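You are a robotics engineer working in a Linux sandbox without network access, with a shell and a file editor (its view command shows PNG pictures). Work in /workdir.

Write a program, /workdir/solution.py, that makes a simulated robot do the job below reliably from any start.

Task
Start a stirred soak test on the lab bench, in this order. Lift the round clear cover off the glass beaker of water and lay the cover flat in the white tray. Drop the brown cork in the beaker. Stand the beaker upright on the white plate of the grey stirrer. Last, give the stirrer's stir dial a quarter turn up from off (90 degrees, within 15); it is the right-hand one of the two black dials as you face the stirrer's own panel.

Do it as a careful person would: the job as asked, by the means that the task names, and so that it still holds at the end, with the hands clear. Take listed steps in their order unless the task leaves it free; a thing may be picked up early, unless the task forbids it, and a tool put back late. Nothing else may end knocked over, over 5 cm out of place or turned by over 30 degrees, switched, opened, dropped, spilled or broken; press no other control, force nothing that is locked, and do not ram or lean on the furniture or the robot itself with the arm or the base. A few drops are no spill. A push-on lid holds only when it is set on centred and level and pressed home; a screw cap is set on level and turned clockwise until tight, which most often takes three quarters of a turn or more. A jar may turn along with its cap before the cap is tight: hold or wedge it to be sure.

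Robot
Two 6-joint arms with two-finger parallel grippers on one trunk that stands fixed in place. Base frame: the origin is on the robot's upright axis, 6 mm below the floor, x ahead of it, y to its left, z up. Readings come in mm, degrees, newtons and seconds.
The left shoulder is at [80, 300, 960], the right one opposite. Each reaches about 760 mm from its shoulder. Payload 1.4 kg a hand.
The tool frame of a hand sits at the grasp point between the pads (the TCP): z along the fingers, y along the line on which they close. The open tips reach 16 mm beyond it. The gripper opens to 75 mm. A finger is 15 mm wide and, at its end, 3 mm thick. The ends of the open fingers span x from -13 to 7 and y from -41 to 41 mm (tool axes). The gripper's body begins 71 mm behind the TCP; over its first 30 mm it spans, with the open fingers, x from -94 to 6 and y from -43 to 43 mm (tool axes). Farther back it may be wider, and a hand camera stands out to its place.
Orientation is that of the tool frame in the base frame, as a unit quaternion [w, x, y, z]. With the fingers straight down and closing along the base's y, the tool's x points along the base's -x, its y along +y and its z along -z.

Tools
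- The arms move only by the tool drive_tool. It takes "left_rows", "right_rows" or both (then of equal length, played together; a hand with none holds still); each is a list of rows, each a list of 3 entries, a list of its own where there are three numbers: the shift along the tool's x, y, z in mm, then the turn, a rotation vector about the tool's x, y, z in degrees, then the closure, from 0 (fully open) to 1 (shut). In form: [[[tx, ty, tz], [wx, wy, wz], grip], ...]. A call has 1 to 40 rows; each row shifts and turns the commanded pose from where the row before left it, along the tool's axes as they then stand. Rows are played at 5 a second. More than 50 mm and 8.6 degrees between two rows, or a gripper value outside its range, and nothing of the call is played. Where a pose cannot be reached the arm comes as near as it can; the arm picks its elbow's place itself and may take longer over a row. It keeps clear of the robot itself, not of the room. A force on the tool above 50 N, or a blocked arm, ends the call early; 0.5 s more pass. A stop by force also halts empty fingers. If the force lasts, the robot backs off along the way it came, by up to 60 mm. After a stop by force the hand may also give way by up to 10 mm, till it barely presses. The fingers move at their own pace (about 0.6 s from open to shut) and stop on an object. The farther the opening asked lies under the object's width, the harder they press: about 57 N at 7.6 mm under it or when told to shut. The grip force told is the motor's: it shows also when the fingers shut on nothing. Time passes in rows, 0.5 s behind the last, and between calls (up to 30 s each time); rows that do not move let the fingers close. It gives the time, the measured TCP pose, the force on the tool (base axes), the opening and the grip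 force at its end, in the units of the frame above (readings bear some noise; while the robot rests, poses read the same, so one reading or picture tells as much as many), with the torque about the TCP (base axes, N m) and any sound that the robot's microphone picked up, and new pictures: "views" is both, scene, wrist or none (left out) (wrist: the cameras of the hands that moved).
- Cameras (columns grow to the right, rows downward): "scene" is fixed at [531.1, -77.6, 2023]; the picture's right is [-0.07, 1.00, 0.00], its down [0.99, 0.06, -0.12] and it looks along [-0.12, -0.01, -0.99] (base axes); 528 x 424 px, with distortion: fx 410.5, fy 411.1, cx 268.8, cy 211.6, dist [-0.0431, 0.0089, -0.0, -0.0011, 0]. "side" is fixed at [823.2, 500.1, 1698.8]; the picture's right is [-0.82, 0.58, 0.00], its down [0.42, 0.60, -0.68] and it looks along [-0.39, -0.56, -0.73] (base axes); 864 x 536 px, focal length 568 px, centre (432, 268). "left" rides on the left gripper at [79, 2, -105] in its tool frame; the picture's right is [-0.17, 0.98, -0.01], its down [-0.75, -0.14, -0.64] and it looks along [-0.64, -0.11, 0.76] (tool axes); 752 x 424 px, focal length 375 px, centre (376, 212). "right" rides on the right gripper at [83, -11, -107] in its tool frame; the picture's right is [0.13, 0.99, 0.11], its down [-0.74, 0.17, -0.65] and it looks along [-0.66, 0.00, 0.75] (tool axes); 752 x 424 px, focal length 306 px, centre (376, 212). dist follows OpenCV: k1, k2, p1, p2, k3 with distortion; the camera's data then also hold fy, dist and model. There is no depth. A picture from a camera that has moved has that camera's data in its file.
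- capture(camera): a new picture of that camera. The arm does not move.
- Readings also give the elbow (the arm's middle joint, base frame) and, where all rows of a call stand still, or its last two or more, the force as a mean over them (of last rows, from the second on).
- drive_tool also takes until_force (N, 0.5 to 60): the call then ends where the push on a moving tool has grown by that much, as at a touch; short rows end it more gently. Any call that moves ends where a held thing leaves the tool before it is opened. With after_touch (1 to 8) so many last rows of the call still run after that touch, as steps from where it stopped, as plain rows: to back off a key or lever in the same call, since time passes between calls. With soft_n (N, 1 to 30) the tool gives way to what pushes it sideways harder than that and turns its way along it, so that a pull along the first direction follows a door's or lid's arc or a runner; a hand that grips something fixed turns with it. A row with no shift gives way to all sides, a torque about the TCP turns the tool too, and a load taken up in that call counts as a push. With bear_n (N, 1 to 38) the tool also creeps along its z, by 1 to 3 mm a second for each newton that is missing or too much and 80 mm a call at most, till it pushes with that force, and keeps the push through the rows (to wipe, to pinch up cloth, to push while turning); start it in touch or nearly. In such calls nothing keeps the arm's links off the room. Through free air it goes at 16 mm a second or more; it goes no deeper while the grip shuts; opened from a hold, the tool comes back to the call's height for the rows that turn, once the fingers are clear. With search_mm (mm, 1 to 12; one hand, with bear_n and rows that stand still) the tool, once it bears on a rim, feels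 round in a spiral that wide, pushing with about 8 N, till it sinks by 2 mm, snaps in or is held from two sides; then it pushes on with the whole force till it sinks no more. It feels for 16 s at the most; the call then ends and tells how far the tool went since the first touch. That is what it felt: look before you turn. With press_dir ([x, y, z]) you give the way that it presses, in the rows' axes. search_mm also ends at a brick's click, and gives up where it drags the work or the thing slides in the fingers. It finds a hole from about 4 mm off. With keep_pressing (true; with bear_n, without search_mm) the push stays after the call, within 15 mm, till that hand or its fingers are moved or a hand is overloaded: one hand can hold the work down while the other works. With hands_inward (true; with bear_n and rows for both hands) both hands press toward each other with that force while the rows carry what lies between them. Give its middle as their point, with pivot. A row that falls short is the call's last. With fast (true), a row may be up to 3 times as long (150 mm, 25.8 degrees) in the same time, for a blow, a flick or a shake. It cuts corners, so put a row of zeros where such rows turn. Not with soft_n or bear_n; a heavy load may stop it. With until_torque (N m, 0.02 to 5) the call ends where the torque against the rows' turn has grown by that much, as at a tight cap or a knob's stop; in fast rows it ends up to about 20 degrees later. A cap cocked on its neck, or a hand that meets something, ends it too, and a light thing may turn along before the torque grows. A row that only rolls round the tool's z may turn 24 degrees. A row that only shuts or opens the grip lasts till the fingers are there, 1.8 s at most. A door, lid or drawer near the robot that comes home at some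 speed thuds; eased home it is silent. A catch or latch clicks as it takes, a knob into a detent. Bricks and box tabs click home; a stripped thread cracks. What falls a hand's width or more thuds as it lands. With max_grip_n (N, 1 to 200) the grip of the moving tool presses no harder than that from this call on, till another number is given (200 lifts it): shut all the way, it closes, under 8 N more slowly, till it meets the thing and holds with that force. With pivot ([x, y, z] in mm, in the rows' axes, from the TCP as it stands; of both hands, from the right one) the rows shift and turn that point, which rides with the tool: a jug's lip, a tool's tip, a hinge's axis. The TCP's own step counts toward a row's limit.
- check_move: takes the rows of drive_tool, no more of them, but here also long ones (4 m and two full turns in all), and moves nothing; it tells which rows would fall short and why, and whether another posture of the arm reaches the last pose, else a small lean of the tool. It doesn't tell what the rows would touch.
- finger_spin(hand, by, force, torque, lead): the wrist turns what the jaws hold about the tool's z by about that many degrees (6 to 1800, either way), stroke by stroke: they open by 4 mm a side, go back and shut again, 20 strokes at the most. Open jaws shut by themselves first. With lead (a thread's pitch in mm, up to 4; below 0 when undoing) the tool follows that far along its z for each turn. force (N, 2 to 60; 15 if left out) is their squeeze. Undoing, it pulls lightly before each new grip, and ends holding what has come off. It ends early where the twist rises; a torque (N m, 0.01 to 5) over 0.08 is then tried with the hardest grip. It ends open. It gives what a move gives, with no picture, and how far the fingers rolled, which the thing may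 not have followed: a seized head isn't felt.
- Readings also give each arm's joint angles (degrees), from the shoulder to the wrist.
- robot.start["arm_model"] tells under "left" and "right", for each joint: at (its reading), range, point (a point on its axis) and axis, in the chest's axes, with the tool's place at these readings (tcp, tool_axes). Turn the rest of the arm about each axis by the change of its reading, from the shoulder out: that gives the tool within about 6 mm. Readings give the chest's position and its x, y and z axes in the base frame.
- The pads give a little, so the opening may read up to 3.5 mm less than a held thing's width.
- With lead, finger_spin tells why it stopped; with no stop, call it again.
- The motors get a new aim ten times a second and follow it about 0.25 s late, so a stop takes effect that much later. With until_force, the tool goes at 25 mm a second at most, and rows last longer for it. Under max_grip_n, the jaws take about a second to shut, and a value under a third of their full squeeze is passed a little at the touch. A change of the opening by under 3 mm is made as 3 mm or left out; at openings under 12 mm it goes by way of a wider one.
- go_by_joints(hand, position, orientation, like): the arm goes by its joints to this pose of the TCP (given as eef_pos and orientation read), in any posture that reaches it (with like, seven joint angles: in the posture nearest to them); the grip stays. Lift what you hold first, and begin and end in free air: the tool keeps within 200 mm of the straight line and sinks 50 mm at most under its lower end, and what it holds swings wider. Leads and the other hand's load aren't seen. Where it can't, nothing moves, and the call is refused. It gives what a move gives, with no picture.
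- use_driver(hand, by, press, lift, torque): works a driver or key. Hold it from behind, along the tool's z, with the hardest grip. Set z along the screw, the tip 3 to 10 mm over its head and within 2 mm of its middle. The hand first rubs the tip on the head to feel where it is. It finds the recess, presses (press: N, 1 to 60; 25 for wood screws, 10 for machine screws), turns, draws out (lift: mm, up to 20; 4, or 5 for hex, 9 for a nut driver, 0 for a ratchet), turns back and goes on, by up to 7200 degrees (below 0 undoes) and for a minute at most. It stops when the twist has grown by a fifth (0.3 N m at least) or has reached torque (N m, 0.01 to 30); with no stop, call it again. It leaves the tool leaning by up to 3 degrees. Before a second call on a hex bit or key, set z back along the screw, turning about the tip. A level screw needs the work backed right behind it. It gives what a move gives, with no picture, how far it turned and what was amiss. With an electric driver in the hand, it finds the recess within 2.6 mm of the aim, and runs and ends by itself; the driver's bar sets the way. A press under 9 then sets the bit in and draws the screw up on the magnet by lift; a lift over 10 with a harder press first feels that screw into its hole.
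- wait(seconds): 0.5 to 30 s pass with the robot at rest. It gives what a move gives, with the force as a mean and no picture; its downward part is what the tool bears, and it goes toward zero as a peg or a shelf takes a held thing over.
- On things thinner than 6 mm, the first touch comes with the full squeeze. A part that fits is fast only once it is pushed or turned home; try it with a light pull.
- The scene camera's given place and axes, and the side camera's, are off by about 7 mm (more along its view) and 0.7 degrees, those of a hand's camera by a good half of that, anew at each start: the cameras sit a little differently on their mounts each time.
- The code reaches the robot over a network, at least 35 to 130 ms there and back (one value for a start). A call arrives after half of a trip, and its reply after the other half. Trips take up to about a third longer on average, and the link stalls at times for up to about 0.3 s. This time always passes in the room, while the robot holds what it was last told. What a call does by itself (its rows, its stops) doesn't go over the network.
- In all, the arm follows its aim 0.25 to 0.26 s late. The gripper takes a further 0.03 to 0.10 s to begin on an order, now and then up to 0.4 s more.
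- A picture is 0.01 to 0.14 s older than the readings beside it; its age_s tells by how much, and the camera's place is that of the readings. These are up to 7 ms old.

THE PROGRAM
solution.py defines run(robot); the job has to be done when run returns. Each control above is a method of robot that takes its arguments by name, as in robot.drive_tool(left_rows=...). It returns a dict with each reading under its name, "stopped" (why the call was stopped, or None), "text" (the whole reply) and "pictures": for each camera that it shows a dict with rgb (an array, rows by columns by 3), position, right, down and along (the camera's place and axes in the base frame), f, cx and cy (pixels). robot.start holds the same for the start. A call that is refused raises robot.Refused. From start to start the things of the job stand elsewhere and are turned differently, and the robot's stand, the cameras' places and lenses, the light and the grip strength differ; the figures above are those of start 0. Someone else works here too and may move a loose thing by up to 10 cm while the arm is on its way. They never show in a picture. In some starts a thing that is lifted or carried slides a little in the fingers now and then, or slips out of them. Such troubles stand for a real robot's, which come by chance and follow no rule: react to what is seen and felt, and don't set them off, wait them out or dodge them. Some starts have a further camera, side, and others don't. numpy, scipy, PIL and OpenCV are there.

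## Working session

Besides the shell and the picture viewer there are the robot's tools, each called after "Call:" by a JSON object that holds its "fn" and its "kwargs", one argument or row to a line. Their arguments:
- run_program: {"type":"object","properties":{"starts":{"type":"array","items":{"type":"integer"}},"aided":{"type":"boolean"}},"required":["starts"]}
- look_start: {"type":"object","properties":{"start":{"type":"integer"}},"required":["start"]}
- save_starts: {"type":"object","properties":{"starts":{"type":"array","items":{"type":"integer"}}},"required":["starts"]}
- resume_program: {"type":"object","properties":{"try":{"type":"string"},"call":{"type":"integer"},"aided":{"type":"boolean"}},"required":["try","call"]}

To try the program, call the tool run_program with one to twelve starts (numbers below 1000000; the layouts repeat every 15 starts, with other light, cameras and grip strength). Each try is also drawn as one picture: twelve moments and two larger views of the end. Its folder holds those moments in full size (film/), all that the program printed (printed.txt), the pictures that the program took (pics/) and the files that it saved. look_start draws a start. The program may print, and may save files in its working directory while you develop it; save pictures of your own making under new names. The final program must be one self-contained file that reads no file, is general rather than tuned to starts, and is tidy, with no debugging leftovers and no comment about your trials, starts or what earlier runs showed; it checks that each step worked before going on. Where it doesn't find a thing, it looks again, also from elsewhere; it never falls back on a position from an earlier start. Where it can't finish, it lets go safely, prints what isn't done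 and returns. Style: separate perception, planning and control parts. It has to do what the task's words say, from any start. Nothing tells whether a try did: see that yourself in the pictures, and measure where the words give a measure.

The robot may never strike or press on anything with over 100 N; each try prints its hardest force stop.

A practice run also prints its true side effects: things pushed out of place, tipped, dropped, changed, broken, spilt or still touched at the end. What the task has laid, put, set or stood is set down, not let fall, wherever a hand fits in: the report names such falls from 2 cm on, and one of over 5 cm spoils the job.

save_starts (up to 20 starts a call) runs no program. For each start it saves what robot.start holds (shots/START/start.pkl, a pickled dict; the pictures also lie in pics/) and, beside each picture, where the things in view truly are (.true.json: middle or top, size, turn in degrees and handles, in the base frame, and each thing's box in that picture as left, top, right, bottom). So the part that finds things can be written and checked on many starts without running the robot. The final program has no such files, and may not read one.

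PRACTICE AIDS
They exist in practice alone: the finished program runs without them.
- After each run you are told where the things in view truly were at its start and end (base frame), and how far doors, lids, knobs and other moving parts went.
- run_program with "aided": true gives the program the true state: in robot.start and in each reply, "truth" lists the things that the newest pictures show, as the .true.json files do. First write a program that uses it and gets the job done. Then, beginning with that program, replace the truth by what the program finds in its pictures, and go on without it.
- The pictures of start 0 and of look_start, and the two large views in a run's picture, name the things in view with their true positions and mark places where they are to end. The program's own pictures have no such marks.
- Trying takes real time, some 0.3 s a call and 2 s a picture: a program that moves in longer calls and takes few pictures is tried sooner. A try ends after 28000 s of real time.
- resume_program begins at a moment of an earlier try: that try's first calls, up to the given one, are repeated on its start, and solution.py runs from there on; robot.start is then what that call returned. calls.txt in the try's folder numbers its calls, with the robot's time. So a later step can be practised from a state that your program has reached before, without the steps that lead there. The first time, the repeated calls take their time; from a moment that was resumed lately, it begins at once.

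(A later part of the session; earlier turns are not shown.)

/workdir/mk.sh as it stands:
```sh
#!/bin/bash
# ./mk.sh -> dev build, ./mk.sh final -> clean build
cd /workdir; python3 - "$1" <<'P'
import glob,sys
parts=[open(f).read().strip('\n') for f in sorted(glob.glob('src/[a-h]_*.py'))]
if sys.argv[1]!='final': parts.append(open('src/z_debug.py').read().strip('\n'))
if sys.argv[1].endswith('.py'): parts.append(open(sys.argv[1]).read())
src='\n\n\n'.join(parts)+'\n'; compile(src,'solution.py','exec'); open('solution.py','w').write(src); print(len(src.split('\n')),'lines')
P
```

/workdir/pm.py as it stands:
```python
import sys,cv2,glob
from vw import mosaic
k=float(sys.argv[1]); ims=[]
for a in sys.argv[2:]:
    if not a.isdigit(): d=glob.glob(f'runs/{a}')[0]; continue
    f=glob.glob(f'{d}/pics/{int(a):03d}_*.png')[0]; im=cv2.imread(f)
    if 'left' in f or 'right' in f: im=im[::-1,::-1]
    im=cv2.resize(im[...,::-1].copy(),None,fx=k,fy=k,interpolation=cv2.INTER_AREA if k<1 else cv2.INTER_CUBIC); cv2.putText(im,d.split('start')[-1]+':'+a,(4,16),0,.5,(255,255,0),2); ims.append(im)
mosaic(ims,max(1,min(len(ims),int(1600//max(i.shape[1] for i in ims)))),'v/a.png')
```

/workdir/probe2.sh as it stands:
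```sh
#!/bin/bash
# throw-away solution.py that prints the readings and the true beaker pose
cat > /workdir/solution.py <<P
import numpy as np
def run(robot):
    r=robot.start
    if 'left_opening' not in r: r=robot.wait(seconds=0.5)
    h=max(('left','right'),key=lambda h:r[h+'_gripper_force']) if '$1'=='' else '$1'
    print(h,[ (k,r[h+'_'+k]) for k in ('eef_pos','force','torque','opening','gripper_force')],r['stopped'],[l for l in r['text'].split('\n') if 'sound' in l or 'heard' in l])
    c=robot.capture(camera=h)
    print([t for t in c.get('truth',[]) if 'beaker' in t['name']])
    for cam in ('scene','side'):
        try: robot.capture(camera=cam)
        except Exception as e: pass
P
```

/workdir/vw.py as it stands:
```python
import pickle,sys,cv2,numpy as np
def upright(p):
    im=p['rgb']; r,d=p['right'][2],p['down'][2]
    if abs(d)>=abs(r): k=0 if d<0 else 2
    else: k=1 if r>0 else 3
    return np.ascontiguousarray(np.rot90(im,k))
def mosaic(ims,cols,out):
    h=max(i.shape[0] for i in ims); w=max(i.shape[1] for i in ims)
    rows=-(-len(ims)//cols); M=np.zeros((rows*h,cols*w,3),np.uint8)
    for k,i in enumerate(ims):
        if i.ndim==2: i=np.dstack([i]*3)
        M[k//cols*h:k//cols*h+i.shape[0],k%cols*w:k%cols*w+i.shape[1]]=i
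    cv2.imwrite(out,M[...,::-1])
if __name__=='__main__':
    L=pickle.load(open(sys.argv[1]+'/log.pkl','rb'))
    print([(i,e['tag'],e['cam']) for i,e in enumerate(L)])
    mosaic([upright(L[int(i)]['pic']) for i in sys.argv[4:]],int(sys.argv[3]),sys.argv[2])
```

View /workdir/v/a.png

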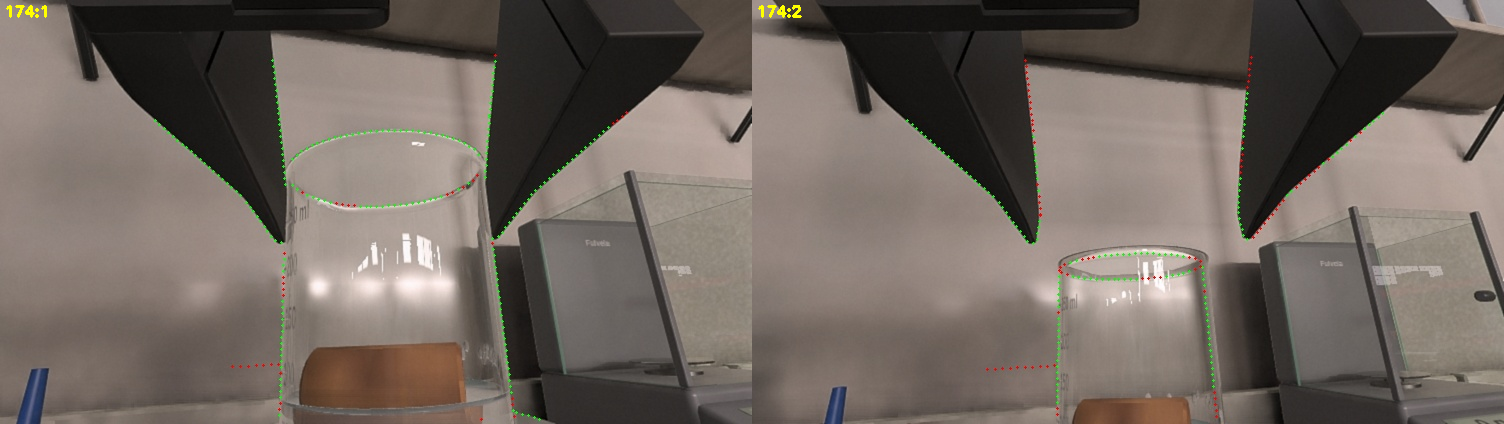

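```bash
cd /workdir && ./mk.sh final && cp solution.py v5_solution.py && rm -rf src_v5 && cp -r src src_v5; ls runs/041_start176/pics | grep png | tr '\n' ' '; awk '{printf "%s:%s%s ", $1, $2, substr($4,1,1)}' runs/041_start176/calls.txt; cat runs/041_start176/printed.txt | tail -3 | cut -c1-300
```

```text
1878 lines
000_left.png 000_right.png 000_scene.png 000_side.png 009_scene.png 010_side.png 011_scene.png 012_side.png 013_left.png 014_right.png 017_right.png 021_right.png 023_right.png 031_right.png 034_right.png 051_right.png 056_left.png 060_left.png 063_left.png 070_left.png 073_left.png 084_scene.png 085_side.png 086_right.png 087_scene.png 088_side.png 092_right.png 094_right.png 102_right.png 103_scene.png 104_side.png 108_right.png 111_right.png 115_right.png 122_right.png 128_left.png 130_left.png 131_scene.png 132_side.png 139_left.png 145_left.png 147_left.png 150_left.png 156_left.png 162_right.png 164_right.png 165_right.png 174_right.png 1:2.2d 2:4.7d 3:5.5g 4:7.7d 5:10.1d 6:10.9g 7:11.0c 8:11.1c 9:12.3c 10:12.5c 11:12.8c 12:13.2c 13:39.0d 14:39.0c 15:41.3d 16:46.9d 17:46.9c 18:49.8d 19:49.9c 20:52.0d 21:53.2d 22:54.2d 23:56.0d 24:57.8d 25:57.9c 26:62.9d 27:63.0c 28:67.0d 29:68.4d 30:69.4d 31:70.4d 32:71.4d 33:72.4d 34:73.4d 35:74.4d 36:75.4d 37:76.4d 38:78.0d 39:79.7d 40:82.1d 41:82.2c 42:87.7d 43:88.5g 44:92.6d 45:92.7c 46:94.9d 47:97.4d 48:97.5c 49:100.0d 50:100.1c 51:102.1d 52:103.3d 53:104.3d 54:105.9d 55:108.8d 56:108.8c 57:114.9d 58:115.0c 59:117.5d 60:118.7d 61:120.8d 62:123.0d 63:129.6d 64:130.4g 65:134.2d 66:136.1d 67:136.2c 68:136.4c 69:136.6c 70:137.5c 71:137.7c 72:153.3d 73:155.1d 74:155.2c 75:158.3d 76:158.4c 77:160.6d 78:161.6d 79:162.6d 80:163.9d 81:165.1d 82:166.1d 83:166.2c 84:167.1c 85:167.3c 86:171.8d 87:173.8d 88:175.4d 89:175.5c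 90:178.1d 91:178.2c 92:188.6d 93:192.0d 94:192.1c 95:195.2d 96:197.4d 97:198.4d 98:200.0d 99:203.8d 100:203.9c 101:214.2d 102:215.1g 103:216.7d 104:222.1d 105:222.2c 106:225.3d 107:225.4c 108:226.1c 109:226.3c 110:231.6d 111:232.6d 112:233.6d 113:234.8d 114:236.0d 115:237.0d 116:237.1c 117:239.2d 118:241.2d 119:242.8d 120:244.0d 121:244.1c 122:248.1d 123:248.2c 124:258.7d 125:258.8c 126:262.3d 127:264.7d 128:265.7d 129:267.3d 130:271.1d 131:271.2c 132:278.1d 133:278.9g 134:280.5d 135:286.4d 136:286.5c 137:288.6d 138:288.7c 139:289.0c 140:291.4d 141:292.6d 142:293.6d 143:295.2d 144:300.8d 145:302.4d 146:304.5d 147:304.6c 148:312.2d 149:313.0g All steps are done.
```

View /workdir/runs/041_start176/film.png

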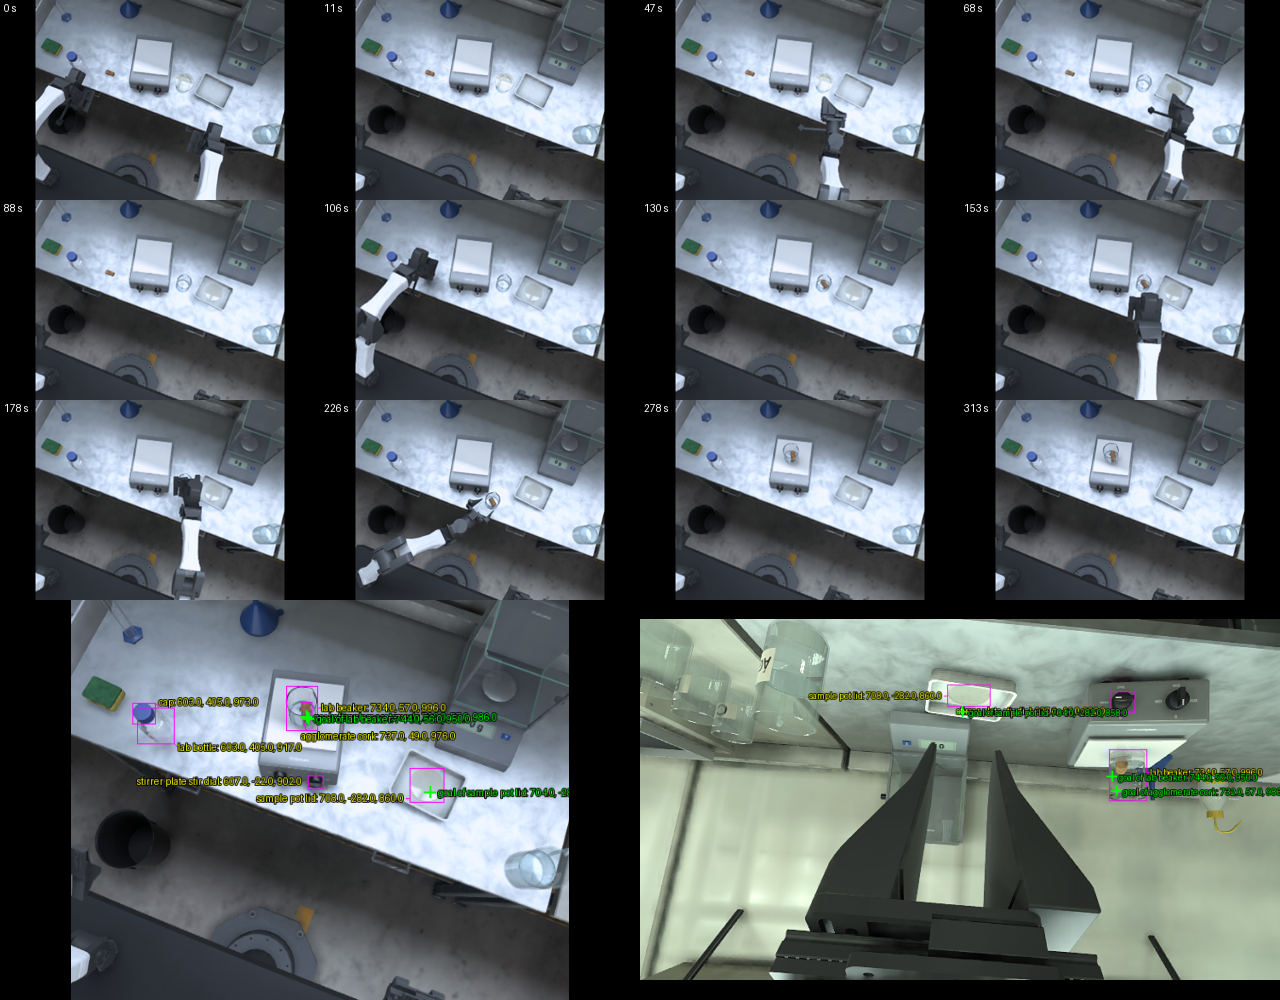

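```bash
cd /workdir && ./probe2.sh right && sed -i "s/'beaker' in t\['name'\]/'tray' in t['name'] or 'lid' in t['name']/" solution.py
```

```text
(no output)
```

Call:
{"fn": "resume_program", "kwargs": {
  "try": "041_start176",
  "call": 38,
  "aided": true
}}

```text
start 176: the program ran to its end; ended at 78 s after 3 calls; force stops 0; side effects: pot lid is still touched; weighing tray is still touched; picture: runs/052_start176/film.png
truly, at the start (base frame, mm): sample pot lid middle [680.0, -127.0, 948.0], turned -169.0 degrees; white weighing tray top [714.0, -281.0, 858.0], turned 82.0 degrees; agglomerate cork middle [618.0, 242.0, 865.0], turned 180.0 degrees; lab beaker middle [681.0, -126.0, 900.0], turned -169.0 degrees; plate top [744.0, 56.0, 950.0], turned -77.0 degrees; stirrer plate stir dial middle [607.0, -22.0, 902.0], turned to 0.0 degrees (shut 0.0, open 180.0); lab bottle middle [603.0, 405.0, 917.0], turned -114.0 degrees; cap middle [603.0, 405.0, 973.0], turned -114.0 degrees; stirrer plate heat dial middle [587.0, 63.0, 902.0], turned to 270.0 degrees (shut 270.0, open 0.0); weighing tray middle [714.0, -281.0, 868.0], turned 82.0 degrees; wet bench left drawer middle [687.0, 333.0, 745.0], slid to 0.0 (shut 0.0, open 319.0); wet bench right drawer middle [686.0, -273.0, 745.0], slid to -0.0 (shut 0.0, open 319.0); water jug middle [600.0, -575.0, 929.0], turned -37.0 degrees; sponge middle [642.0, 589.0, 870.0]; stirrer plate middle [729.0, 52.0, 902.0], turned -77.0 degrees
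truly, at the end (base frame, mm): sample pot lid middle [716.0, -281.0, 869.0], turned 176.0 degrees; white weighing tray top [714.0, -281.0, 858.0], turned 82.0 degrees; agglomerate cork middle [618.0, 242.0, 865.0], turned 180.0 degrees; lab beaker middle [684.0, -126.0, 900.0], turned -169.0 degrees; plate top [744.0, 56.0, 950.0], turned -77.0 degrees; stirrer plate stir dial middle [607.0, -22.0, 902.0], turned to 0.0 degrees (shut 0.0, open 180.0); weighing tray middle [714.0, -281.0, 868.0], turned 82.0 degrees; wet bench right drawer middle [686.0, -273.0, 745.0], slid to -0.0 (shut 0.0, open 319.0); lab balance tare button middle [878.0, -423.0, 913.0], slid to -0.0 (shut 0.0, open 2.0); water jug middle [600.0, -575.0, 929.0], turned -37.0 degrees; balance pan middle [982.0, -362.0, 944.0], turned -86.0 degrees; stirrer plate middle [729.0, 52.0, 902.0], turned -77.0 degrees; stirrer plate heat dial middle [587.0, 63.0, 902.0], turned to 270.0 degrees (shut 270.0, open 0.0); cap middle [603.0, 405.0, 973.0], turned -114.0 degrees; lab balance side door middle [992.0, -463.0, 1039.0], slid to 0.0 (shut 0.0, open 104.0); lab bottle middle [603.0, 405.0, 917.0], turned -114.0 degrees
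truly, parts that move: stirrer plate stir dial turns from 0 (shut) to 180 (open) degrees: 0 at the start, 0 to 0 on the way, 0 at the end; stirrer plate heat dial turns from 270 (shut) to 0 (open) degrees: 270 at the start, 270 to 270 on the way, 270 at the end; wet bench left drawer slides from 0 (shut) to 319 (open) mm: 0 at the start, 0 to 0 on the way, 0 at the end; wet bench right drawer slides from 0 (shut) to 319 (open) mm: -0 at the start, -0 to -0 on the way, -0 at the end; lab balance tare button slides from 0 (shut) to 2 (open) mm: -0 at the start, -0 to -0 on the way, -0 at the end; lab balance side door slides from 0 (shut) to 104 (open) mm: 0 at the start, 0 to 0 on the way, 0 at the end
right [('eef_pos', [671.3, -280.0, 877.9]), ('force', [-0.1, 0.1, 2.4]), ('torque', [-0.02, 0.03, 0.03]), ('opening', 15.6), ('gripper_force', 0.1)] None []
[{'name': 'sample pot lid', 'centre': [716.0, -281.0, 869.0], 'size': [87.0, 87.0, 5.0], 'yaw': 176.0, 'tilt': 12, 'foot_top_z': [857.0, 882.0]}, {'name': 'white weighing tray', 'top': [714.0, -281.0, 858.0], 'size': [153.0, 121.0], 'yaw': 82.0}, {'name': 'weighing tray', 'centre': [714.0, -281.0, 868.0], 'size': [160.0, 128.0, 27.0], 'yaw': 82.0, 'tilt': 0, 'foot_top_z': [854.0, 881.0]}]
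```

Call:
{"fn": "resume_program", "kwargs": {
  "try": "041_start176",
  "call": 39,
  "aided": true
}}

```text
start 176: the program ran to its end; ended at 80 s after 3 calls; force stops 0; side effects: weighing tray is still touched; picture: runs/053_start176/film.png
truly, at the start (base frame, mm): sample pot lid middle [680.0, -127.0, 948.0], turned -169.0 degrees; white weighing tray top [714.0, -281.0, 858.0], turned 82.0 degrees; agglomerate cork middle [618.0, 242.0, 865.0], turned 180.0 degrees; lab beaker middle [681.0, -126.0, 900.0], turned -169.0 degrees; plate top [744.0, 56.0, 950.0], turned -77.0 degrees; stirrer plate stir dial middle [607.0, -22.0, 902.0], turned to 0.0 degrees (shut 0.0, open 180.0); lab bottle middle [603.0, 405.0, 917.0], turned -114.0 degrees; cap middle [603.0, 405.0, 973.0], turned -114.0 degrees; stirrer plate heat dial middle [587.0, 63.0, 902.0], turned to 270.0 degrees (shut 270.0, open 0.0); weighing tray middle [714.0, -281.0, 868.0], turned 82.0 degrees; wet bench left drawer middle [687.0, 333.0, 745.0], slid to 0.0 (shut 0.0, open 319.0); wet bench right drawer middle [686.0, -273.0, 745.0], slid to -0.0 (shut 0.0, open 319.0); water jug middle [600.0, -575.0, 929.0], turned -37.0 degrees; sponge middle [642.0, 589.0, 870.0]; stirrer plate middle [729.0, 52.0, 902.0], turned -77.0 degrees
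truly, at the end (base frame, mm): sample pot lid middle [713.0, -281.0, 860.0], turned 176.0 degrees; white weighing tray top [710.0, -282.0, 858.0], turned 82.0 degrees; agglomerate cork middle [618.0, 242.0, 865.0], turned 180.0 degrees; lab beaker middle [684.0, -126.0, 900.0], turned -169.0 degrees; plate top [744.0, 56.0, 950.0], turned -77.0 degrees; stirrer plate stir dial middle [607.0, -22.0, 902.0], turned to 0.0 degrees (shut 0.0, open 180.0); weighing tray middle [710.0, -282.0, 868.0], turned 82.0 degrees; wet bench right drawer middle [686.0, -273.0, 745.0], slid to -0.0 (shut 0.0, open 319.0); lab balance tare button middle [878.0, -423.0, 913.0], slid to -0.0 (shut 0.0, open 2.0); water jug middle [600.0, -575.0, 929.0], turned -37.0 degrees; balance pan middle [982.0, -362.0, 944.0], turned -86.0 degrees; stirrer plate middle [729.0, 52.0, 902.0], turned -77.0 degrees; stirrer plate heat dial middle [587.0, 63.0, 902.0], turned to 270.0 degrees (shut 270.0, open 0.0); cap middle [603.0, 405.0, 973.0], turned -114.0 degrees; lab balance side door middle [992.0, -463.0, 1039.0], slid to 0.0 (shut 0.0, open 104.0); lab bottle middle [603.0, 405.0, 917.0], turned -114.0 degrees
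truly, parts that move: stirrer plate stir dial turns from 0 (shut) to 180 (open) degrees: 0 at the start, 0 to 0 on the way, 0 at the end; stirrer plate heat dial turns from 270 (shut) to 0 (open) degrees: 270 at the start, 270 to 270 on the way, 270 at the end; wet bench left drawer slides from 0 (shut) to 319 (open) mm: 0 at the start, 0 to 0 on the way, 0 at the end; wet bench right drawer slides from 0 (shut) to 319 (open) mm: -0 at the start, -0 to -0 on the way, -0 at the end; lab balance tare button slides from 0 (shut) to 2 (open) mm: -0 at the start, -0 to -0 on the way, -0 at the end; lab balance side door slides from 0 (shut) to 104 (open) mm: 0 at the start, 0 to 0 on the way, 0 at the end
right [('eef_pos', [666.7, -279.3, 876.5]), ('force', [-2.3, -1.1, 0.8]), ('torque', [0.05, -0.08, -0.02]), ('opening', 15.8), ('gripper_force', 0.1)] None []
[{'name': 'sample pot lid', 'centre': [713.0, -281.0, 860.0], 'size': [87.0, 87.0, 5.0], 'yaw': 176.0, 'tilt': 0, 'foot_top_z': [858.0, 863.0]}, {'name': 'white weighing tray', 'top': [710.0, -282.0, 858.0], 'size': [153.0, 121.0], 'yaw': 82.0}, {'name': 'weighing tray', 'centre': [710.0, -282.0, 868.0], 'size': [160.0, 128.0, 27.0], 'yaw': 82.0, 'tilt': 0, 'foot_top_z': [854.0, 881.0]}]
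```

```bash
cd /workdir && ./mk.sh final; a=($(ls -d runs/*_start176 | tail -2 | cut -d/ -f2)); python3 pm.py 0.7 041_start176 34 ${a[0]} $(ls runs/${a[0]}/pics | grep right.png | cut -c1-3) ${a[1]} $(ls runs/${a[1]}/pics | grep -e right.png -e side.png | cut -c1-3) 041_start176 51
```

```text
1878 lines
```

View /workdir/v/a.png

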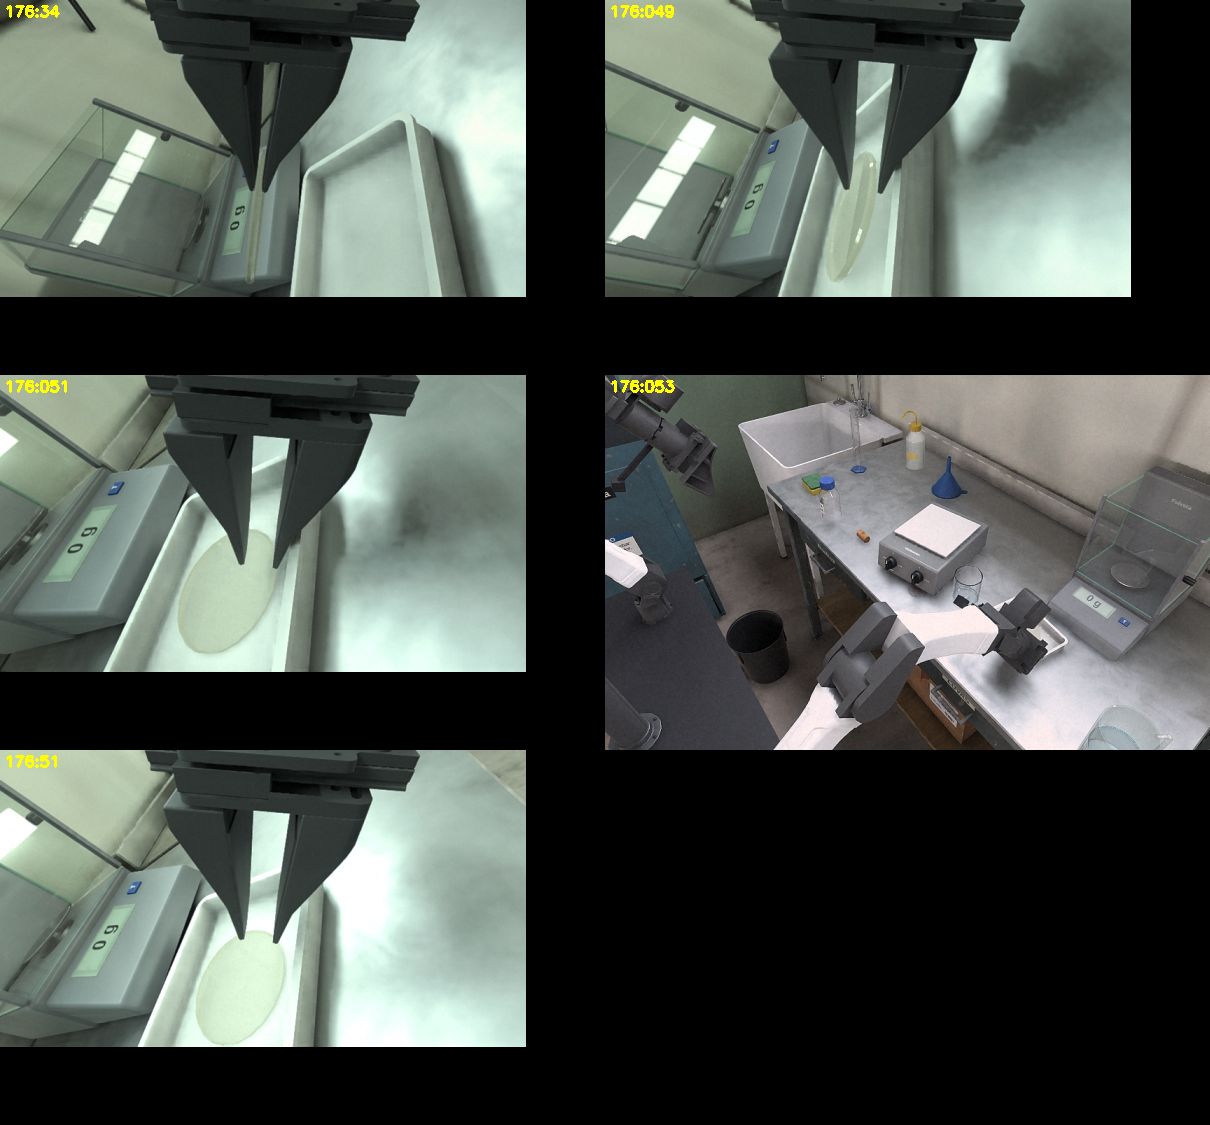

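```bash
cd /workdir && cmp solution.py v5_solution.py && diff v4_solution.py solution.py; python3 -m pyflakes solution.py 2>&1 | head; awk 'length>140' solution.py | wc -l
```

```text
497c497
< FULL_OPENING, TIP_REACH = 75.0, 16.0
---
> FULL_OPENING, TIP_REACH, PAD_GIVE = 75.0, 16.0, 3.5
1390a1391,1401
> def plan_strip(world, hand):
>     """Swing the open fingers steeply down and back off the standing beaker, so that their drag presses it onto its foot."""
>     tool, plans = world.tool(hand), []
>     yaw = bearing(tool.R[:, 2])
>     for radius, steps in product((260, 210, 160, 120), range(5, 13)):
>         pivot = tool.p - radius * tool_axes(yaw, 26)[:, 2]
>         poses = [tool.swung(np.degrees(7 * step / radius) * heading(yaw + 90), pivot) for step in range(2, steps + 1)]
>         plans.append(Plan(8 * (12 - steps) + (260 - radius) / 20, hand, [], poses))
>     return choose(world, plans, "get the fingers off the beaker", FULL_OPENING, ("beaker",))
> 
> 
1547a1559,1571
>     def release(self):
>         """Open the fingers. A load as wide as they open may stick: press ever harder till they have slid down off it."""
>         tight = self.world.load(self.hand) and self.opening > FULL_OPENING - PAD_GIVE
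>         self.grip(self.opening + 15)
>         if tight:
>             rest, trail, height = self.aim, self.aim - self.world.angles[self.hand], self.tool.p[2]
>             for pose in plan_strip(self.world, self.hand).poses:
>                 self.drive([self.world.motor_angles(self.hand, pose) + trail])
>                 if self.tool.p[2] < height - 18:
>                     return
>             self.drive([rest])
>             raise Setback("the beaker sticks between the open fingers")
> 
1758,1760c1782,1785
<         arm.grip(FULL_OPENING)
<         self.world.put("beaker", holder, self.world.pose("beaker").p, 3.0)
<         arm.slide(arm.tool.advanced(-70), stride=5)
---
>         place, away = self.world.pose("beaker").p, arm.tool.advanced(-70)
>         arm.release()
>         self.world.put("beaker", holder, place, 8.0)
>         arm.slide(away, stride=5)
1798c1823
<             if arm.closure == 1:
---
>             if load or arm.closure == 1:
1834,1835c1859,1860
<                     del self.world.holder[self.world.load(hand)]
<                 arm.grip(arm.opening + 15)
---
>                 arm.release()
>                 self.world.holder.pop(self.world.load(hand), None)
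python3.13: No module named pyflakes
0
```

Call:
{"fn": "run_program", "kwargs": {
  "starts": [184,185,186,187,188,189,190,191]
}}

```text
start 184: the program ran to its end; ended at 198 s after 103 calls; force stops 0; side effects: none; picture: runs/054_start184/film.png
truly, at the start (base frame, mm): sample pot lid middle [618.0, 82.0, 898.0], turned -167.0 degrees; white weighing tray top [582.0, -172.0, 812.0], turned -9.0 degrees; agglomerate cork middle [548.0, 425.0, 819.0], turned -179.0 degrees; lab beaker middle [620.0, 82.0, 852.0], turned -167.0 degrees; plate top [659.0, 266.0, 901.0], turned -79.0 degrees; stirrer plate stir dial middle [525.0, 199.0, 854.0], turned to 0.0 degrees (shut 0.0, open 180.0); stirrer plate heat dial middle [509.0, 281.0, 854.0], turned to 270.0 degrees (shut 270.0, open 0.0); water jug middle [601.0, -368.0, 874.0], turned -56.0 degrees; weighing tray middle [582.0, -172.0, 822.0], turned -9.0 degrees; stirrer plate middle [645.0, 264.0, 854.0], turned -79.0 degrees; lab bottle middle [532.0, 558.0, 875.0], turned -141.0 degrees; cap middle [532.0, 558.0, 935.0], turned -141.0 degrees; soak jar middle [560.0, -562.0, 855.0], turned -61.0 degrees; wet bench left drawer middle [613.0, 514.0, 703.0], slid to 0.0 (shut 0.0, open 307.0); wet bench right drawer middle [625.0, -69.0, 703.0], slid to -0.0 (shut 0.0, open 307.0); soak jar middle [659.0, -577.0, 855.0], turned -72.0 degrees
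truly, at the end (base frame, mm): sample pot lid middle [587.0, -171.0, 814.0], turned 172.0 degrees; white weighing tray top [582.0, -172.0, 812.0], turned -9.0 degrees; agglomerate cork middle [664.0, 265.0, 925.0], turned 157.0 degrees; lab beaker middle [660.0, 266.0, 945.0], turned -179.0 degrees; plate top [659.0, 266.0, 901.0], turned -79.0 degrees; stirrer plate stir dial middle [525.0, 199.0, 854.0], turned to 90.1 degrees (shut 0.0, open 180.0); stirrer plate heat dial middle [509.0, 281.0, 854.0], turned to 270.0 degrees (shut 270.0, open 0.0); cap middle [532.0, 558.0, 935.0], turned -141.0 degrees; water jug middle [601.0, -368.0, 874.0], turned -56.0 degrees
truly, parts that move: stirrer plate stir dial turns from 0 (shut) to 180 (open) degrees: 0 at the start, 0 to 90.2 on the way, 90.1 at the end; stirrer plate heat dial turns from 270 (shut) to 0 (open) degrees: 270 at the start, 270 to 270 on the way, 270 at the end; wet bench left drawer slides from 0 (shut) to 307 (open) mm: 0 at the start, 0 to 0 on the way, 0 at the end; wet bench right drawer slides from 0 (shut) to 307 (open) mm: -0 at the start, -0 to -0 on the way, -0 at the end; lab balance tare button slides from 0 (shut) to 2 (open) mm: -0 at the start, -0 to -0 on the way, -0 at the end; lab balance side door slides from 0 (shut) to 100 (open) mm: 0 at the start, 0 to 0 on the way, 0 at the end
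All steps are done.

start 185: the program ran to its end; ended at 209 s after 107 calls; force stops 0; side effects: none; picture: runs/054_start185/film.png
truly, at the start (base frame, mm): sample pot lid middle [506.0, -473.0, 941.0], turned 152.0 degrees; white weighing tray top [354.0, -518.0, 851.0], turned -43.0 degrees; agglomerate cork middle [704.0, -159.0, 859.0], turned 136.0 degrees; lab beaker middle [508.0, -474.0, 893.0], turned 152.0 degrees; plate top [659.0, -365.0, 944.0], turned -153.0 degrees; stirrer plate stir dial middle [553.0, -250.0, 895.0], turned to 0.0 degrees (shut 0.0, open 180.0); water jug middle [215.0, -689.0, 915.0], turned -128.0 degrees; weighing tray middle [354.0, -518.0, 861.0], turned -43.0 degrees; wet bench right drawer middle [395.0, -574.0, 739.0], slid to 0.0 (shut 0.0, open 318.0); lab balance tare button middle [428.0, -814.0, 906.0], slid to -0.0 (shut 0.0, open 2.0); soak jar middle [-27.0, -885.0, 899.0], turned -179.0 degrees
truly, at the end (base frame, mm): sample pot lid middle [358.0, -520.0, 854.0], turned 96.0 degrees; white weighing tray top [355.0, -518.0, 851.0], turned -43.0 degrees; agglomerate cork middle [666.0, -371.0, 969.0], turned -128.0 degrees; lab beaker middle [665.0, -366.0, 989.0], turned -173.0 degrees; plate top [659.0, -365.0, 944.0], turned -153.0 degrees; stirrer plate stir dial middle [553.0, -250.0, 895.0], turned to 90.0 degrees (shut 0.0, open 180.0); weighing tray middle [355.0, -518.0, 861.0], turned -43.0 degrees; water jug middle [215.0, -689.0, 915.0], turned -128.0 degrees
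truly, parts that move: stirrer plate stir dial turns from 0 (shut) to 180 (open) degrees: 0 at the start, 0 to 90 on the way, 90 at the end; wet bench right drawer slides from 0 (shut) to 318 (open) mm: 0 at the start, 0 to 0 on the way, 0 at the end; lab balance tare button slides from 0 (shut) to 2 (open) mm: -0 at the start, -0 to -0 on the way, -0 at the end; stirrer plate heat dial turns from 270 (shut) to 0 (open) degrees: 270 at the start, 270 to 270 on the way, 270 at the end; lab balance side door slides from 0 (shut) to 104 (open) mm: 0 at the start, 0 to 0 on the way, 0 at the end; wet bench left drawer slides from 0 (shut) to 318 (open) mm: 0 at the start, 0 to 0 on the way, 0 at the end
All steps are done.

start 186: the program ran to its end; ended at 248 s after 120 calls; force stops 0; side effects: none; picture: runs/054_start186/film.png
truly, at the start (base frame, mm): sample pot lid middle [664.0, -49.0, 1009.0], turned 167.0 degrees; white weighing tray top [653.0, -326.0, 912.0], turned -15.0 degrees; agglomerate cork middle [620.0, 354.0, 920.0], turned 175.0 degrees; lab beaker middle [666.0, -49.0, 958.0], turned 167.0 degrees; plate top [716.0, 146.0, 1012.0], turned -110.0 degrees; stirrer plate stir dial middle [547.0, 159.0, 960.0], turned to 0.0 degrees (shut 0.0, open 180.0); stirrer plate heat dial middle [580.0, 247.0, 960.0], turned to 270.0 degrees (shut 270.0, open 0.0); weighing tray middle [653.0, -326.0, 923.0], turned -15.0 degrees; water jug middle [560.0, -499.0, 981.0], turned -84.0 degrees; wet bench right drawer middle [646.0, -206.0, 791.0], slid to 0.0 (shut 0.0, open 344.0); lab bottle middle [619.0, 518.0, 975.0], turned -98.0 degrees; cap middle [619.0, 518.0, 1035.0], turned -98.0 degrees; stirrer plate middle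 [701.0, 152.0, 960.0], turned -110.0 degrees; wet bench left drawer middle [703.0, 446.0, 791.0], slid to 0.0 (shut 0.0, open 344.0)
truly, at the end (base frame, mm): sample pot lid middle [659.0, -327.0, 915.0], turned 143.0 degrees; white weighing tray top [653.0, -326.0, 912.0], turned -15.0 degrees; agglomerate cork middle [718.0, 147.0, 1040.0], turned 169.0 degrees; lab beaker middle [714.0, 148.0, 1061.0], turned -175.0 degrees; plate top [716.0, 146.0, 1012.0], turned -110.0 degrees; stirrer plate stir dial middle [547.0, 160.0, 960.0], turned to 90.1 degrees (shut 0.0, open 180.0); stirrer plate heat dial middle [580.0, 247.0, 960.0], turned to 270.0 degrees (shut 270.0, open 0.0); water jug middle [560.0, -499.0, 981.0], turned -84.0 degrees; cap middle [619.0, 518.0, 1035.0], turned -98.0 degrees
truly, parts that move: stirrer plate stir dial turns from 0 (shut) to 180 (open) degrees: 0 at the start, 0 to 90.2 on the way, 90.1 at the end; stirrer plate heat dial turns from 270 (shut) to 0 (open) degrees: 270 at the start, 270 to 270 on the way, 270 at the end; wet bench right drawer slides from 0 (shut) to 344 (open) mm: 0 at the start, 0 to 0 on the way, 0 at the end; wet bench left drawer slides from 0 (shut) to 344 (open) mm: 0 at the start, 0 to 0 on the way, 0 at the end; lab balance tare button slides from 0 (shut) to 2 (open) mm: -0 at the start, -0 to -0 on the way, -0 at the end; lab balance side door slides from 0 (shut) to 112 (open) mm: 0 at the start, 0 to 0 on the way, 0 at the end
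All steps are done.

start 187: the program ran to its end; ended at 208 s after 107 calls; force stops 0; side effects: none; picture: runs/054_start187/film.png
truly, at the start (base frame, mm): sample pot lid middle [621.0, -50.0, 1018.0], turned -177.0 degrees; white weighing tray top [613.0, -276.0, 919.0], turned 155.0 degrees; agglomerate cork middle [518.0, 356.0, 928.0], turned -176.0 degrees; lab beaker middle [623.0, -50.0, 965.0], turned -177.0 degrees; plate top [656.0, 160.0, 1020.0], turned -82.0 degrees; stirrer plate stir dial middle [500.0, 92.0, 967.0], turned to 0.0 degrees (shut 0.0, open 180.0); stirrer plate heat dial middle [487.0, 185.0, 967.0], turned to 270.0 degrees (shut 270.0, open 0.0); lab bottle middle [493.0, 523.0, 991.0], turned -125.0 degrees; weighing tray middle [613.0, -276.0, 930.0], turned 155.0 degrees; wet bench left drawer middle [587.0, 460.0, 797.0], slid to 0.0 (shut 0.0, open 348.0); cap middle [493.0, 523.0, 1059.0], turned -125.0 degrees; wet bench right drawer middle [629.0, -199.0, 797.0], slid to 0.0 (shut 0.0, open 348.0); stirrer plate middle [640.0, 158.0, 968.0], turned -82.0 degrees; water jug middle [641.0, -474.0, 988.0], turned -118.0 degrees
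truly, at the end (base frame, mm): sample pot lid middle [617.0, -275.0, 922.0], turned 162.0 degrees; white weighing tray top [613.0, -276.0, 919.0], turned 155.0 degrees; agglomerate cork middle [653.0, 166.0, 1048.0], turned -34.0 degrees; lab beaker middle [660.0, 160.0, 1070.0], turned -175.0 degrees; plate top [656.0, 160.0, 1020.0], turned -82.0 degrees; stirrer plate stir dial middle [500.0, 92.0, 967.0], turned to 90.3 degrees (shut 0.0, open 180.0); stirrer plate heat dial middle [487.0, 185.0, 967.0], turned to 270.0 degrees (shut 270.0, open 0.0); cap middle [493.0, 523.0, 1059.0], turned -125.0 degrees; lab bottle middle [493.0, 523.0, 991.0], turned -125.0 degrees; weighing tray middle [613.0, -276.0, 930.0], turned 155.0 degrees; stirrer plate middle [640.0, 158.0, 968.0], turned -82.0 degrees
truly, parts that move: stirrer plate stir dial turns from 0 (shut) to 180 (open) degrees: 0 at the start, 0 to 90.6 on the way, 90.3 at the end; stirrer plate heat dial turns from 270 (shut) to 0 (open) degrees: 270 at the start, 270 to 270 on the way, 270 at the end; wet bench left drawer slides from 0 (shut) to 348 (open) mm: 0 at the start, 0 to 0 on the way, 0 at the end; wet bench right drawer slides from 0 (shut) to 348 (open) mm: 0 at the start, 0 to 0 on the way, 0 at the end; lab balance tare button slides from 0 (shut) to 2 (open) mm: -0 at the start, -0 to -0 on the way, -0 at the end; lab balance side door slides from 0 (shut) to 113 (open) mm: 0 at the start, 0 to 0 on the way, 0 at the end
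All steps are done.

start 188: the program ran to its end; ended at 210 s after 102 calls; force stops 0; side effects: none; picture: runs/054_start188/film.png
truly, at the start (base frame, mm): sample pot lid middle [488.0, -419.0, 926.0], turned 140.0 degrees; white weighing tray top [352.0, -585.0, 838.0], turned -64.0 degrees; agglomerate cork middle [703.0, -132.0, 845.0], turned 134.0 degrees; lab beaker middle [489.0, -420.0, 879.0], turned 140.0 degrees; plate top [660.0, -339.0, 928.0], turned -133.0 degrees; stirrer plate stir dial middle [523.0, -269.0, 881.0], turned to 0.0 degrees (shut 0.0, open 180.0); water jug middle [137.0, -663.0, 901.0], turned -105.0 degrees; weighing tray middle [352.0, -585.0, 849.0], turned -64.0 degrees; wet bench right drawer middle [389.0, -531.0, 728.0], slid to -0.0 (shut 0.0, open 312.0); lab balance tare button middle [415.0, -768.0, 892.0], slid to -0.0 (shut 0.0, open 2.0); soak jar middle [-42.0, -824.0, 883.0], turned 178.0 degrees; soak jar middle [33.0, -915.0, 883.0], turned -106.0 degrees; soak jar middle [107.0, -986.0, 883.0], turned -135.0 degrees; balance pan middle [525.0, -798.0, 922.0], turned -145.0 degrees
truly, at the end (base frame, mm): sample pot lid middle [358.0, -591.0, 841.0], turned 141.0 degrees; white weighing tray top [352.0, -585.0, 838.0], turned -64.0 degrees; agglomerate cork middle [658.0, -339.0, 953.0], turned 173.0 degrees; lab beaker middle [663.0, -339.0, 973.0], turned 152.0 degrees; plate top [659.0, -339.0, 928.0], turned -133.0 degrees; stirrer plate stir dial middle [523.0, -270.0, 881.0], turned to 89.9 degrees (shut 0.0, open 180.0); stirrer plate heat dial middle [581.0, -208.0, 881.0], turned to 270.0 degrees (shut 270.0, open 0.0); weighing tray middle [352.0, -585.0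, 849.0], turned -64.0 degrees
truly, parts that move: stirrer plate stir dial turns from 0 (shut) to 180 (open) degrees: 0 at the start, 0 to 89.9 on the way, 89.9 at the end; wet bench right drawer slides from 0 (shut) to 312 (open) mm: -0 at the start, -0 to -0 on the way, -0 at the end; lab balance tare button slides from 0 (shut) to 2 (open) mm: -0 at the start, -0 to -0 on the way, -0 at the end; stirrer plate heat dial turns from 270 (shut) to 0 (open) degrees: 270 at the start, 270 to 270 on the way, 270 at the end; lab balance side door slides from 0 (shut) to 102 (open) mm: 0 at the start, 0 to 0 on the way, 0 at the end; wet bench left drawer slides from 0 (shut) to 312 (open) mm: 0 at the start, 0 to 0 on the way, 0 at the end
All steps are done.

start 189: the program ran to its end; ended at 225 s after 116 calls; force stops 0; side effects: none; picture: runs/054_start189/film.png
truly, at the start (base frame, mm): sample pot lid middle [644.0, -41.0, 1039.0], turned -163.0 degrees; white weighing tray top [666.0, -257.0, 939.0], turned 67.0 degrees; agglomerate cork middle [576.0, 361.0, 948.0], turned -179.0 degrees; lab beaker middle [646.0, -40.0, 986.0], turned -163.0 degrees; plate top [722.0, 162.0, 1041.0], turned -89.0 degrees; stirrer plate stir dial middle [556.0, 112.0, 988.0], turned to 0.0 degrees (shut 0.0, open 180.0); stirrer plate heat dial middle [555.0, 207.0, 988.0], turned to 270.0 degrees (shut 270.0, open 0.0); lab bottle middle [559.0, 525.0, 1002.0], turned -102.0 degrees; weighing tray middle [666.0, -257.0, 951.0], turned 67.0 degrees; wet bench right drawer middle [664.0, -205.0, 815.0], slid to -0.0 (shut 0.0, open 352.0); cap middle [559.0, 525.0, 1062.0], turned -102.0 degrees; wet bench left drawer middle [650.0, 464.0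, 815.0], slid to 0.0 (shut 0.0, open 352.0); water jug middle [659.0, -518.0, 1017.0], turned -46.0 degrees; stirrer plate middle [705.0, 162.0, 988.0], turned -89.0 degrees
truly, at the end (base frame, mm): sample pot lid middle [672.0, -254.0, 942.0], turned 176.0 degrees; white weighing tray top [666.0, -257.0, 939.0], turned 67.0 degrees; agglomerate cork middle [722.0, 163.0, 1070.0], turned -33.0 degrees; lab beaker middle [720.0, 163.0, 1092.0], turned -163.0 degrees; plate top [722.0, 162.0, 1041.0], turned -89.0 degrees; stirrer plate stir dial middle [556.0, 112.0, 988.0], turned to 90.1 degrees (shut 0.0, open 180.0); stirrer plate heat dial middle [555.0, 207.0, 988.0], turned to 270.0 degrees (shut 270.0, open 0.0); cap middle [559.0, 525.0, 1062.0], turned -102.0 degrees; lab bottle middle [559.0, 525.0, 1002.0], turned -102.0 degrees
truly, parts that move: stirrer plate stir dial turns from 0 (shut) to 180 (open) degrees: 0 at the start, 0 to 90.3 on the way, 90.1 at the end; stirrer plate heat dial turns from 270 (shut) to 0 (open) degrees: 270 at the start, 270 to 270 on the way, 270 at the end; wet bench right drawer slides from 0 (shut) to 352 (open) mm: -0 at the start, -0 to -0 on the way, -0 at the end; wet bench left drawer slides from 0 (shut) to 352 (open) mm: 0 at the start, 0 to 0 on the way, 0 at the end; lab balance tare button slides from 0 (shut) to 2 (open) mm: -0 at the start, -0 to -0 on the way, -0 at the end; lab balance side door slides from 0 (shut) to 115 (open) mm: 0 at the start, 0 to 0 on the way, 0 at the end
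All steps are done.

start 190: the program ran to its end; ended at 221 s after 108 calls; force stops 0; side effects: none; picture: runs/054_start190/film.png
truly, at the start (base frame, mm): sample pot lid middle [636.0, 12.0, 948.0], turned 164.0 degrees; white weighing tray top [610.0, -145.0, 858.0], turned 1.0 degrees; agglomerate cork middle [582.0, 372.0, 865.0], turned 176.0 degrees; lab beaker middle [638.0, 11.0, 899.0], turned 164.0 degrees; plate top [689.0, 195.0, 950.0], turned -84.0 degrees; stirrer plate stir dial middle [543.0, 135.0, 901.0], turned to 0.0 degrees (shut 0.0, open 180.0); stirrer plate heat dial middle [534.0, 222.0, 901.0], turned to 270.0 degrees (shut 270.0, open 0.0); water jug middle [540.0, -456.0, 923.0], turned -49.0 degrees; weighing tray middle [610.0, -145.0, 869.0], turned 1.0 degrees; stirrer plate middle [674.0, 193.0, 902.0], turned -84.0 degrees; lab bottle middle [587.0, 531.0, 917.0], turned -69.0 degrees; wet bench right drawer middle [620.0, -148.0, 744.0], slid to -0.0 (shut 0.0, open 320.0); cap middle [587.0, 531.0, 973.0], turned -69.0 degrees; wet bench left drawer middle [657.0, 460.0, 744.0], slid to 0.0 (shut 0.0, open 320.0); soak jar middle [499.0, -659.0, 905.0], turned -80.0 degrees; lab balance tare button middle [803.0, -309.0, 913.0], slid to -0.0 (shut 0.0, open 2.0)
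truly, at the end (base frame, mm): sample pot lid middle [614.0, -144.0, 860.0], turned 153.0 degrees; white weighing tray top [610.0, -145.0, 858.0], turned 1.0 degrees; agglomerate cork middle [684.0, 193.0, 976.0], turned 145.0 degrees; lab beaker middle [683.0, 194.0, 996.0], turned 151.0 degrees; plate top [689.0, 195.0, 950.0], turned -84.0 degrees; stirrer plate stir dial middle [543.0, 135.0, 901.0], turned to 90.1 degrees (shut 0.0, open 180.0); stirrer plate heat dial middle [534.0, 222.0, 901.0], turned to 270.0 degrees (shut 270.0, open 0.0); water jug middle [540.0, -456.0, 923.0], turned -49.0 degrees; cap middle [587.0, 531.0, 973.0], turned -69.0 degrees
truly, parts that move: stirrer plate stir dial turns from 0 (shut) to 180 (open) degrees: 0 at the start, 0 to 90.3 on the way, 90.1 at the end; stirrer plate heat dial turns from 270 (shut) to 0 (open) degrees: 270 at the start, 270 to 270 on the way, 270 at the end; wet bench right drawer slides from 0 (shut) to 320 (open) mm: -0 at the start, -0 to -0 on the way, -0 at the end; wet bench left drawer slides from 0 (shut) to 320 (open) mm: 0 at the start, 0 to 0 on the way, 0 at the end; lab balance tare button slides from 0 (shut) to 2 (open) mm: -0 at the start, -0 to -0 on the way, -0 at the end; lab balance side door slides from 0 (shut) to 104 (open) mm: 0 at the start, 0 to 0 on the way, 0 at the end
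All steps are done.

start 191: the program ran to its end; ended at 746 s after 290 calls; force stops 0; side effects: beaker tipped; spilled 53 ml or g; something was spilt; picture: runs/054_start191/film.png
truly, at the start (base frame, mm): sample pot lid middle [680.0, -127.0, 948.0], turned -169.0 degrees; white weighing tray top [714.0, -281.0, 858.0], turned 82.0 degrees; agglomerate cork middle [618.0, 242.0, 865.0], turned 180.0 degrees; lab beaker middle [681.0, -126.0, 900.0], turned -169.0 degrees; plate top [744.0, 56.0, 950.0], turned -77.0 degrees; stirrer plate stir dial middle [607.0, -22.0, 902.0], turned to 0.0 degrees (shut 0.0, open 180.0); lab bottle middle [603.0, 405.0, 917.0], turned -114.0 degrees; cap middle [603.0, 405.0, 973.0], turned -114.0 degrees; stirrer plate heat dial middle [587.0, 63.0, 902.0], turned to 270.0 degrees (shut 270.0, open 0.0); weighing tray middle [714.0, -281.0, 868.0], turned 82.0 degrees; wet bench left drawer middle [687.0, 333.0, 745.0], slid to 0.0 (shut 0.0, open 319.0); wet bench right drawer middle [686.0, -273.0, 745.0], slid to -0.0 (shut 0.0, open 319.0); water jug middle [600.0, -575.0, 929.0], turned -37.0 degrees; sponge middle [642.0, 589.0, 870.0]; stirrer plate middle [729.0, 52.0, 902.0], turned -77.0 degrees
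truly, at the end (base frame, mm): sample pot lid middle [720.0, -279.0, 860.0], turned 177.0 degrees; white weighing tray top [714.0, -281.0, 858.0], turned 82.0 degrees; lab beaker middle [713.0, -151.0, 886.0], turned 100.0 degrees; plate top [744.0, 56.0, 950.0], turned -77.0 degrees; stirrer plate stir dial middle [607.0, -22.0, 902.0], turned to 0.0 degrees (shut 0.0, open 180.0); cap middle [603.0, 405.0, 973.0], turned -114.0 degrees; lab bottle middle [603.0, 405.0, 917.0], turned -114.0 degrees
truly, parts that move: stirrer plate stir dial turns from 0 (shut) to 180 (open) degrees: 0 at the start, 0 to 0 on the way, 0 at the end; stirrer plate heat dial turns from 270 (shut) to 0 (open) degrees: 270 at the start, 270 to 270 on the way, 270 at the end; wet bench left drawer slides from 0 (shut) to 319 (open) mm: 0 at the start, 0 to 0 on the way, 0 at the end; wet bench right drawer slides from 0 (shut) to 319 (open) mm: -0 at the start, -0 to -0 on the way, -0 at the end; lab balance tare button slides from 0 (shut) to 2 (open) mm: -0 at the start, -0 to -0 on the way, -0 at the end; lab balance side door slides from 0 (shut) to 104 (open) mm: 0 at the start, 0 to 0 on the way, 0 at the end
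Setback: the right arm stopped short (stopped in row 13 (right hand): the held thing left the tool; the commanded pose is now the measured one)
Setback: the beaker is nowhere to be seen
Setback: the beaker is nowhere to be seen
Setback: the beaker is nowhere to be seen
Setback: the beaker is nowhere to be seen
Setback: the beaker is nowhere to be seen
Not done: stand the beaker on the stirrer, turn the stir dial, clear the hands
The beaker fell from the fingers on the way, so water may have been spilt.
```

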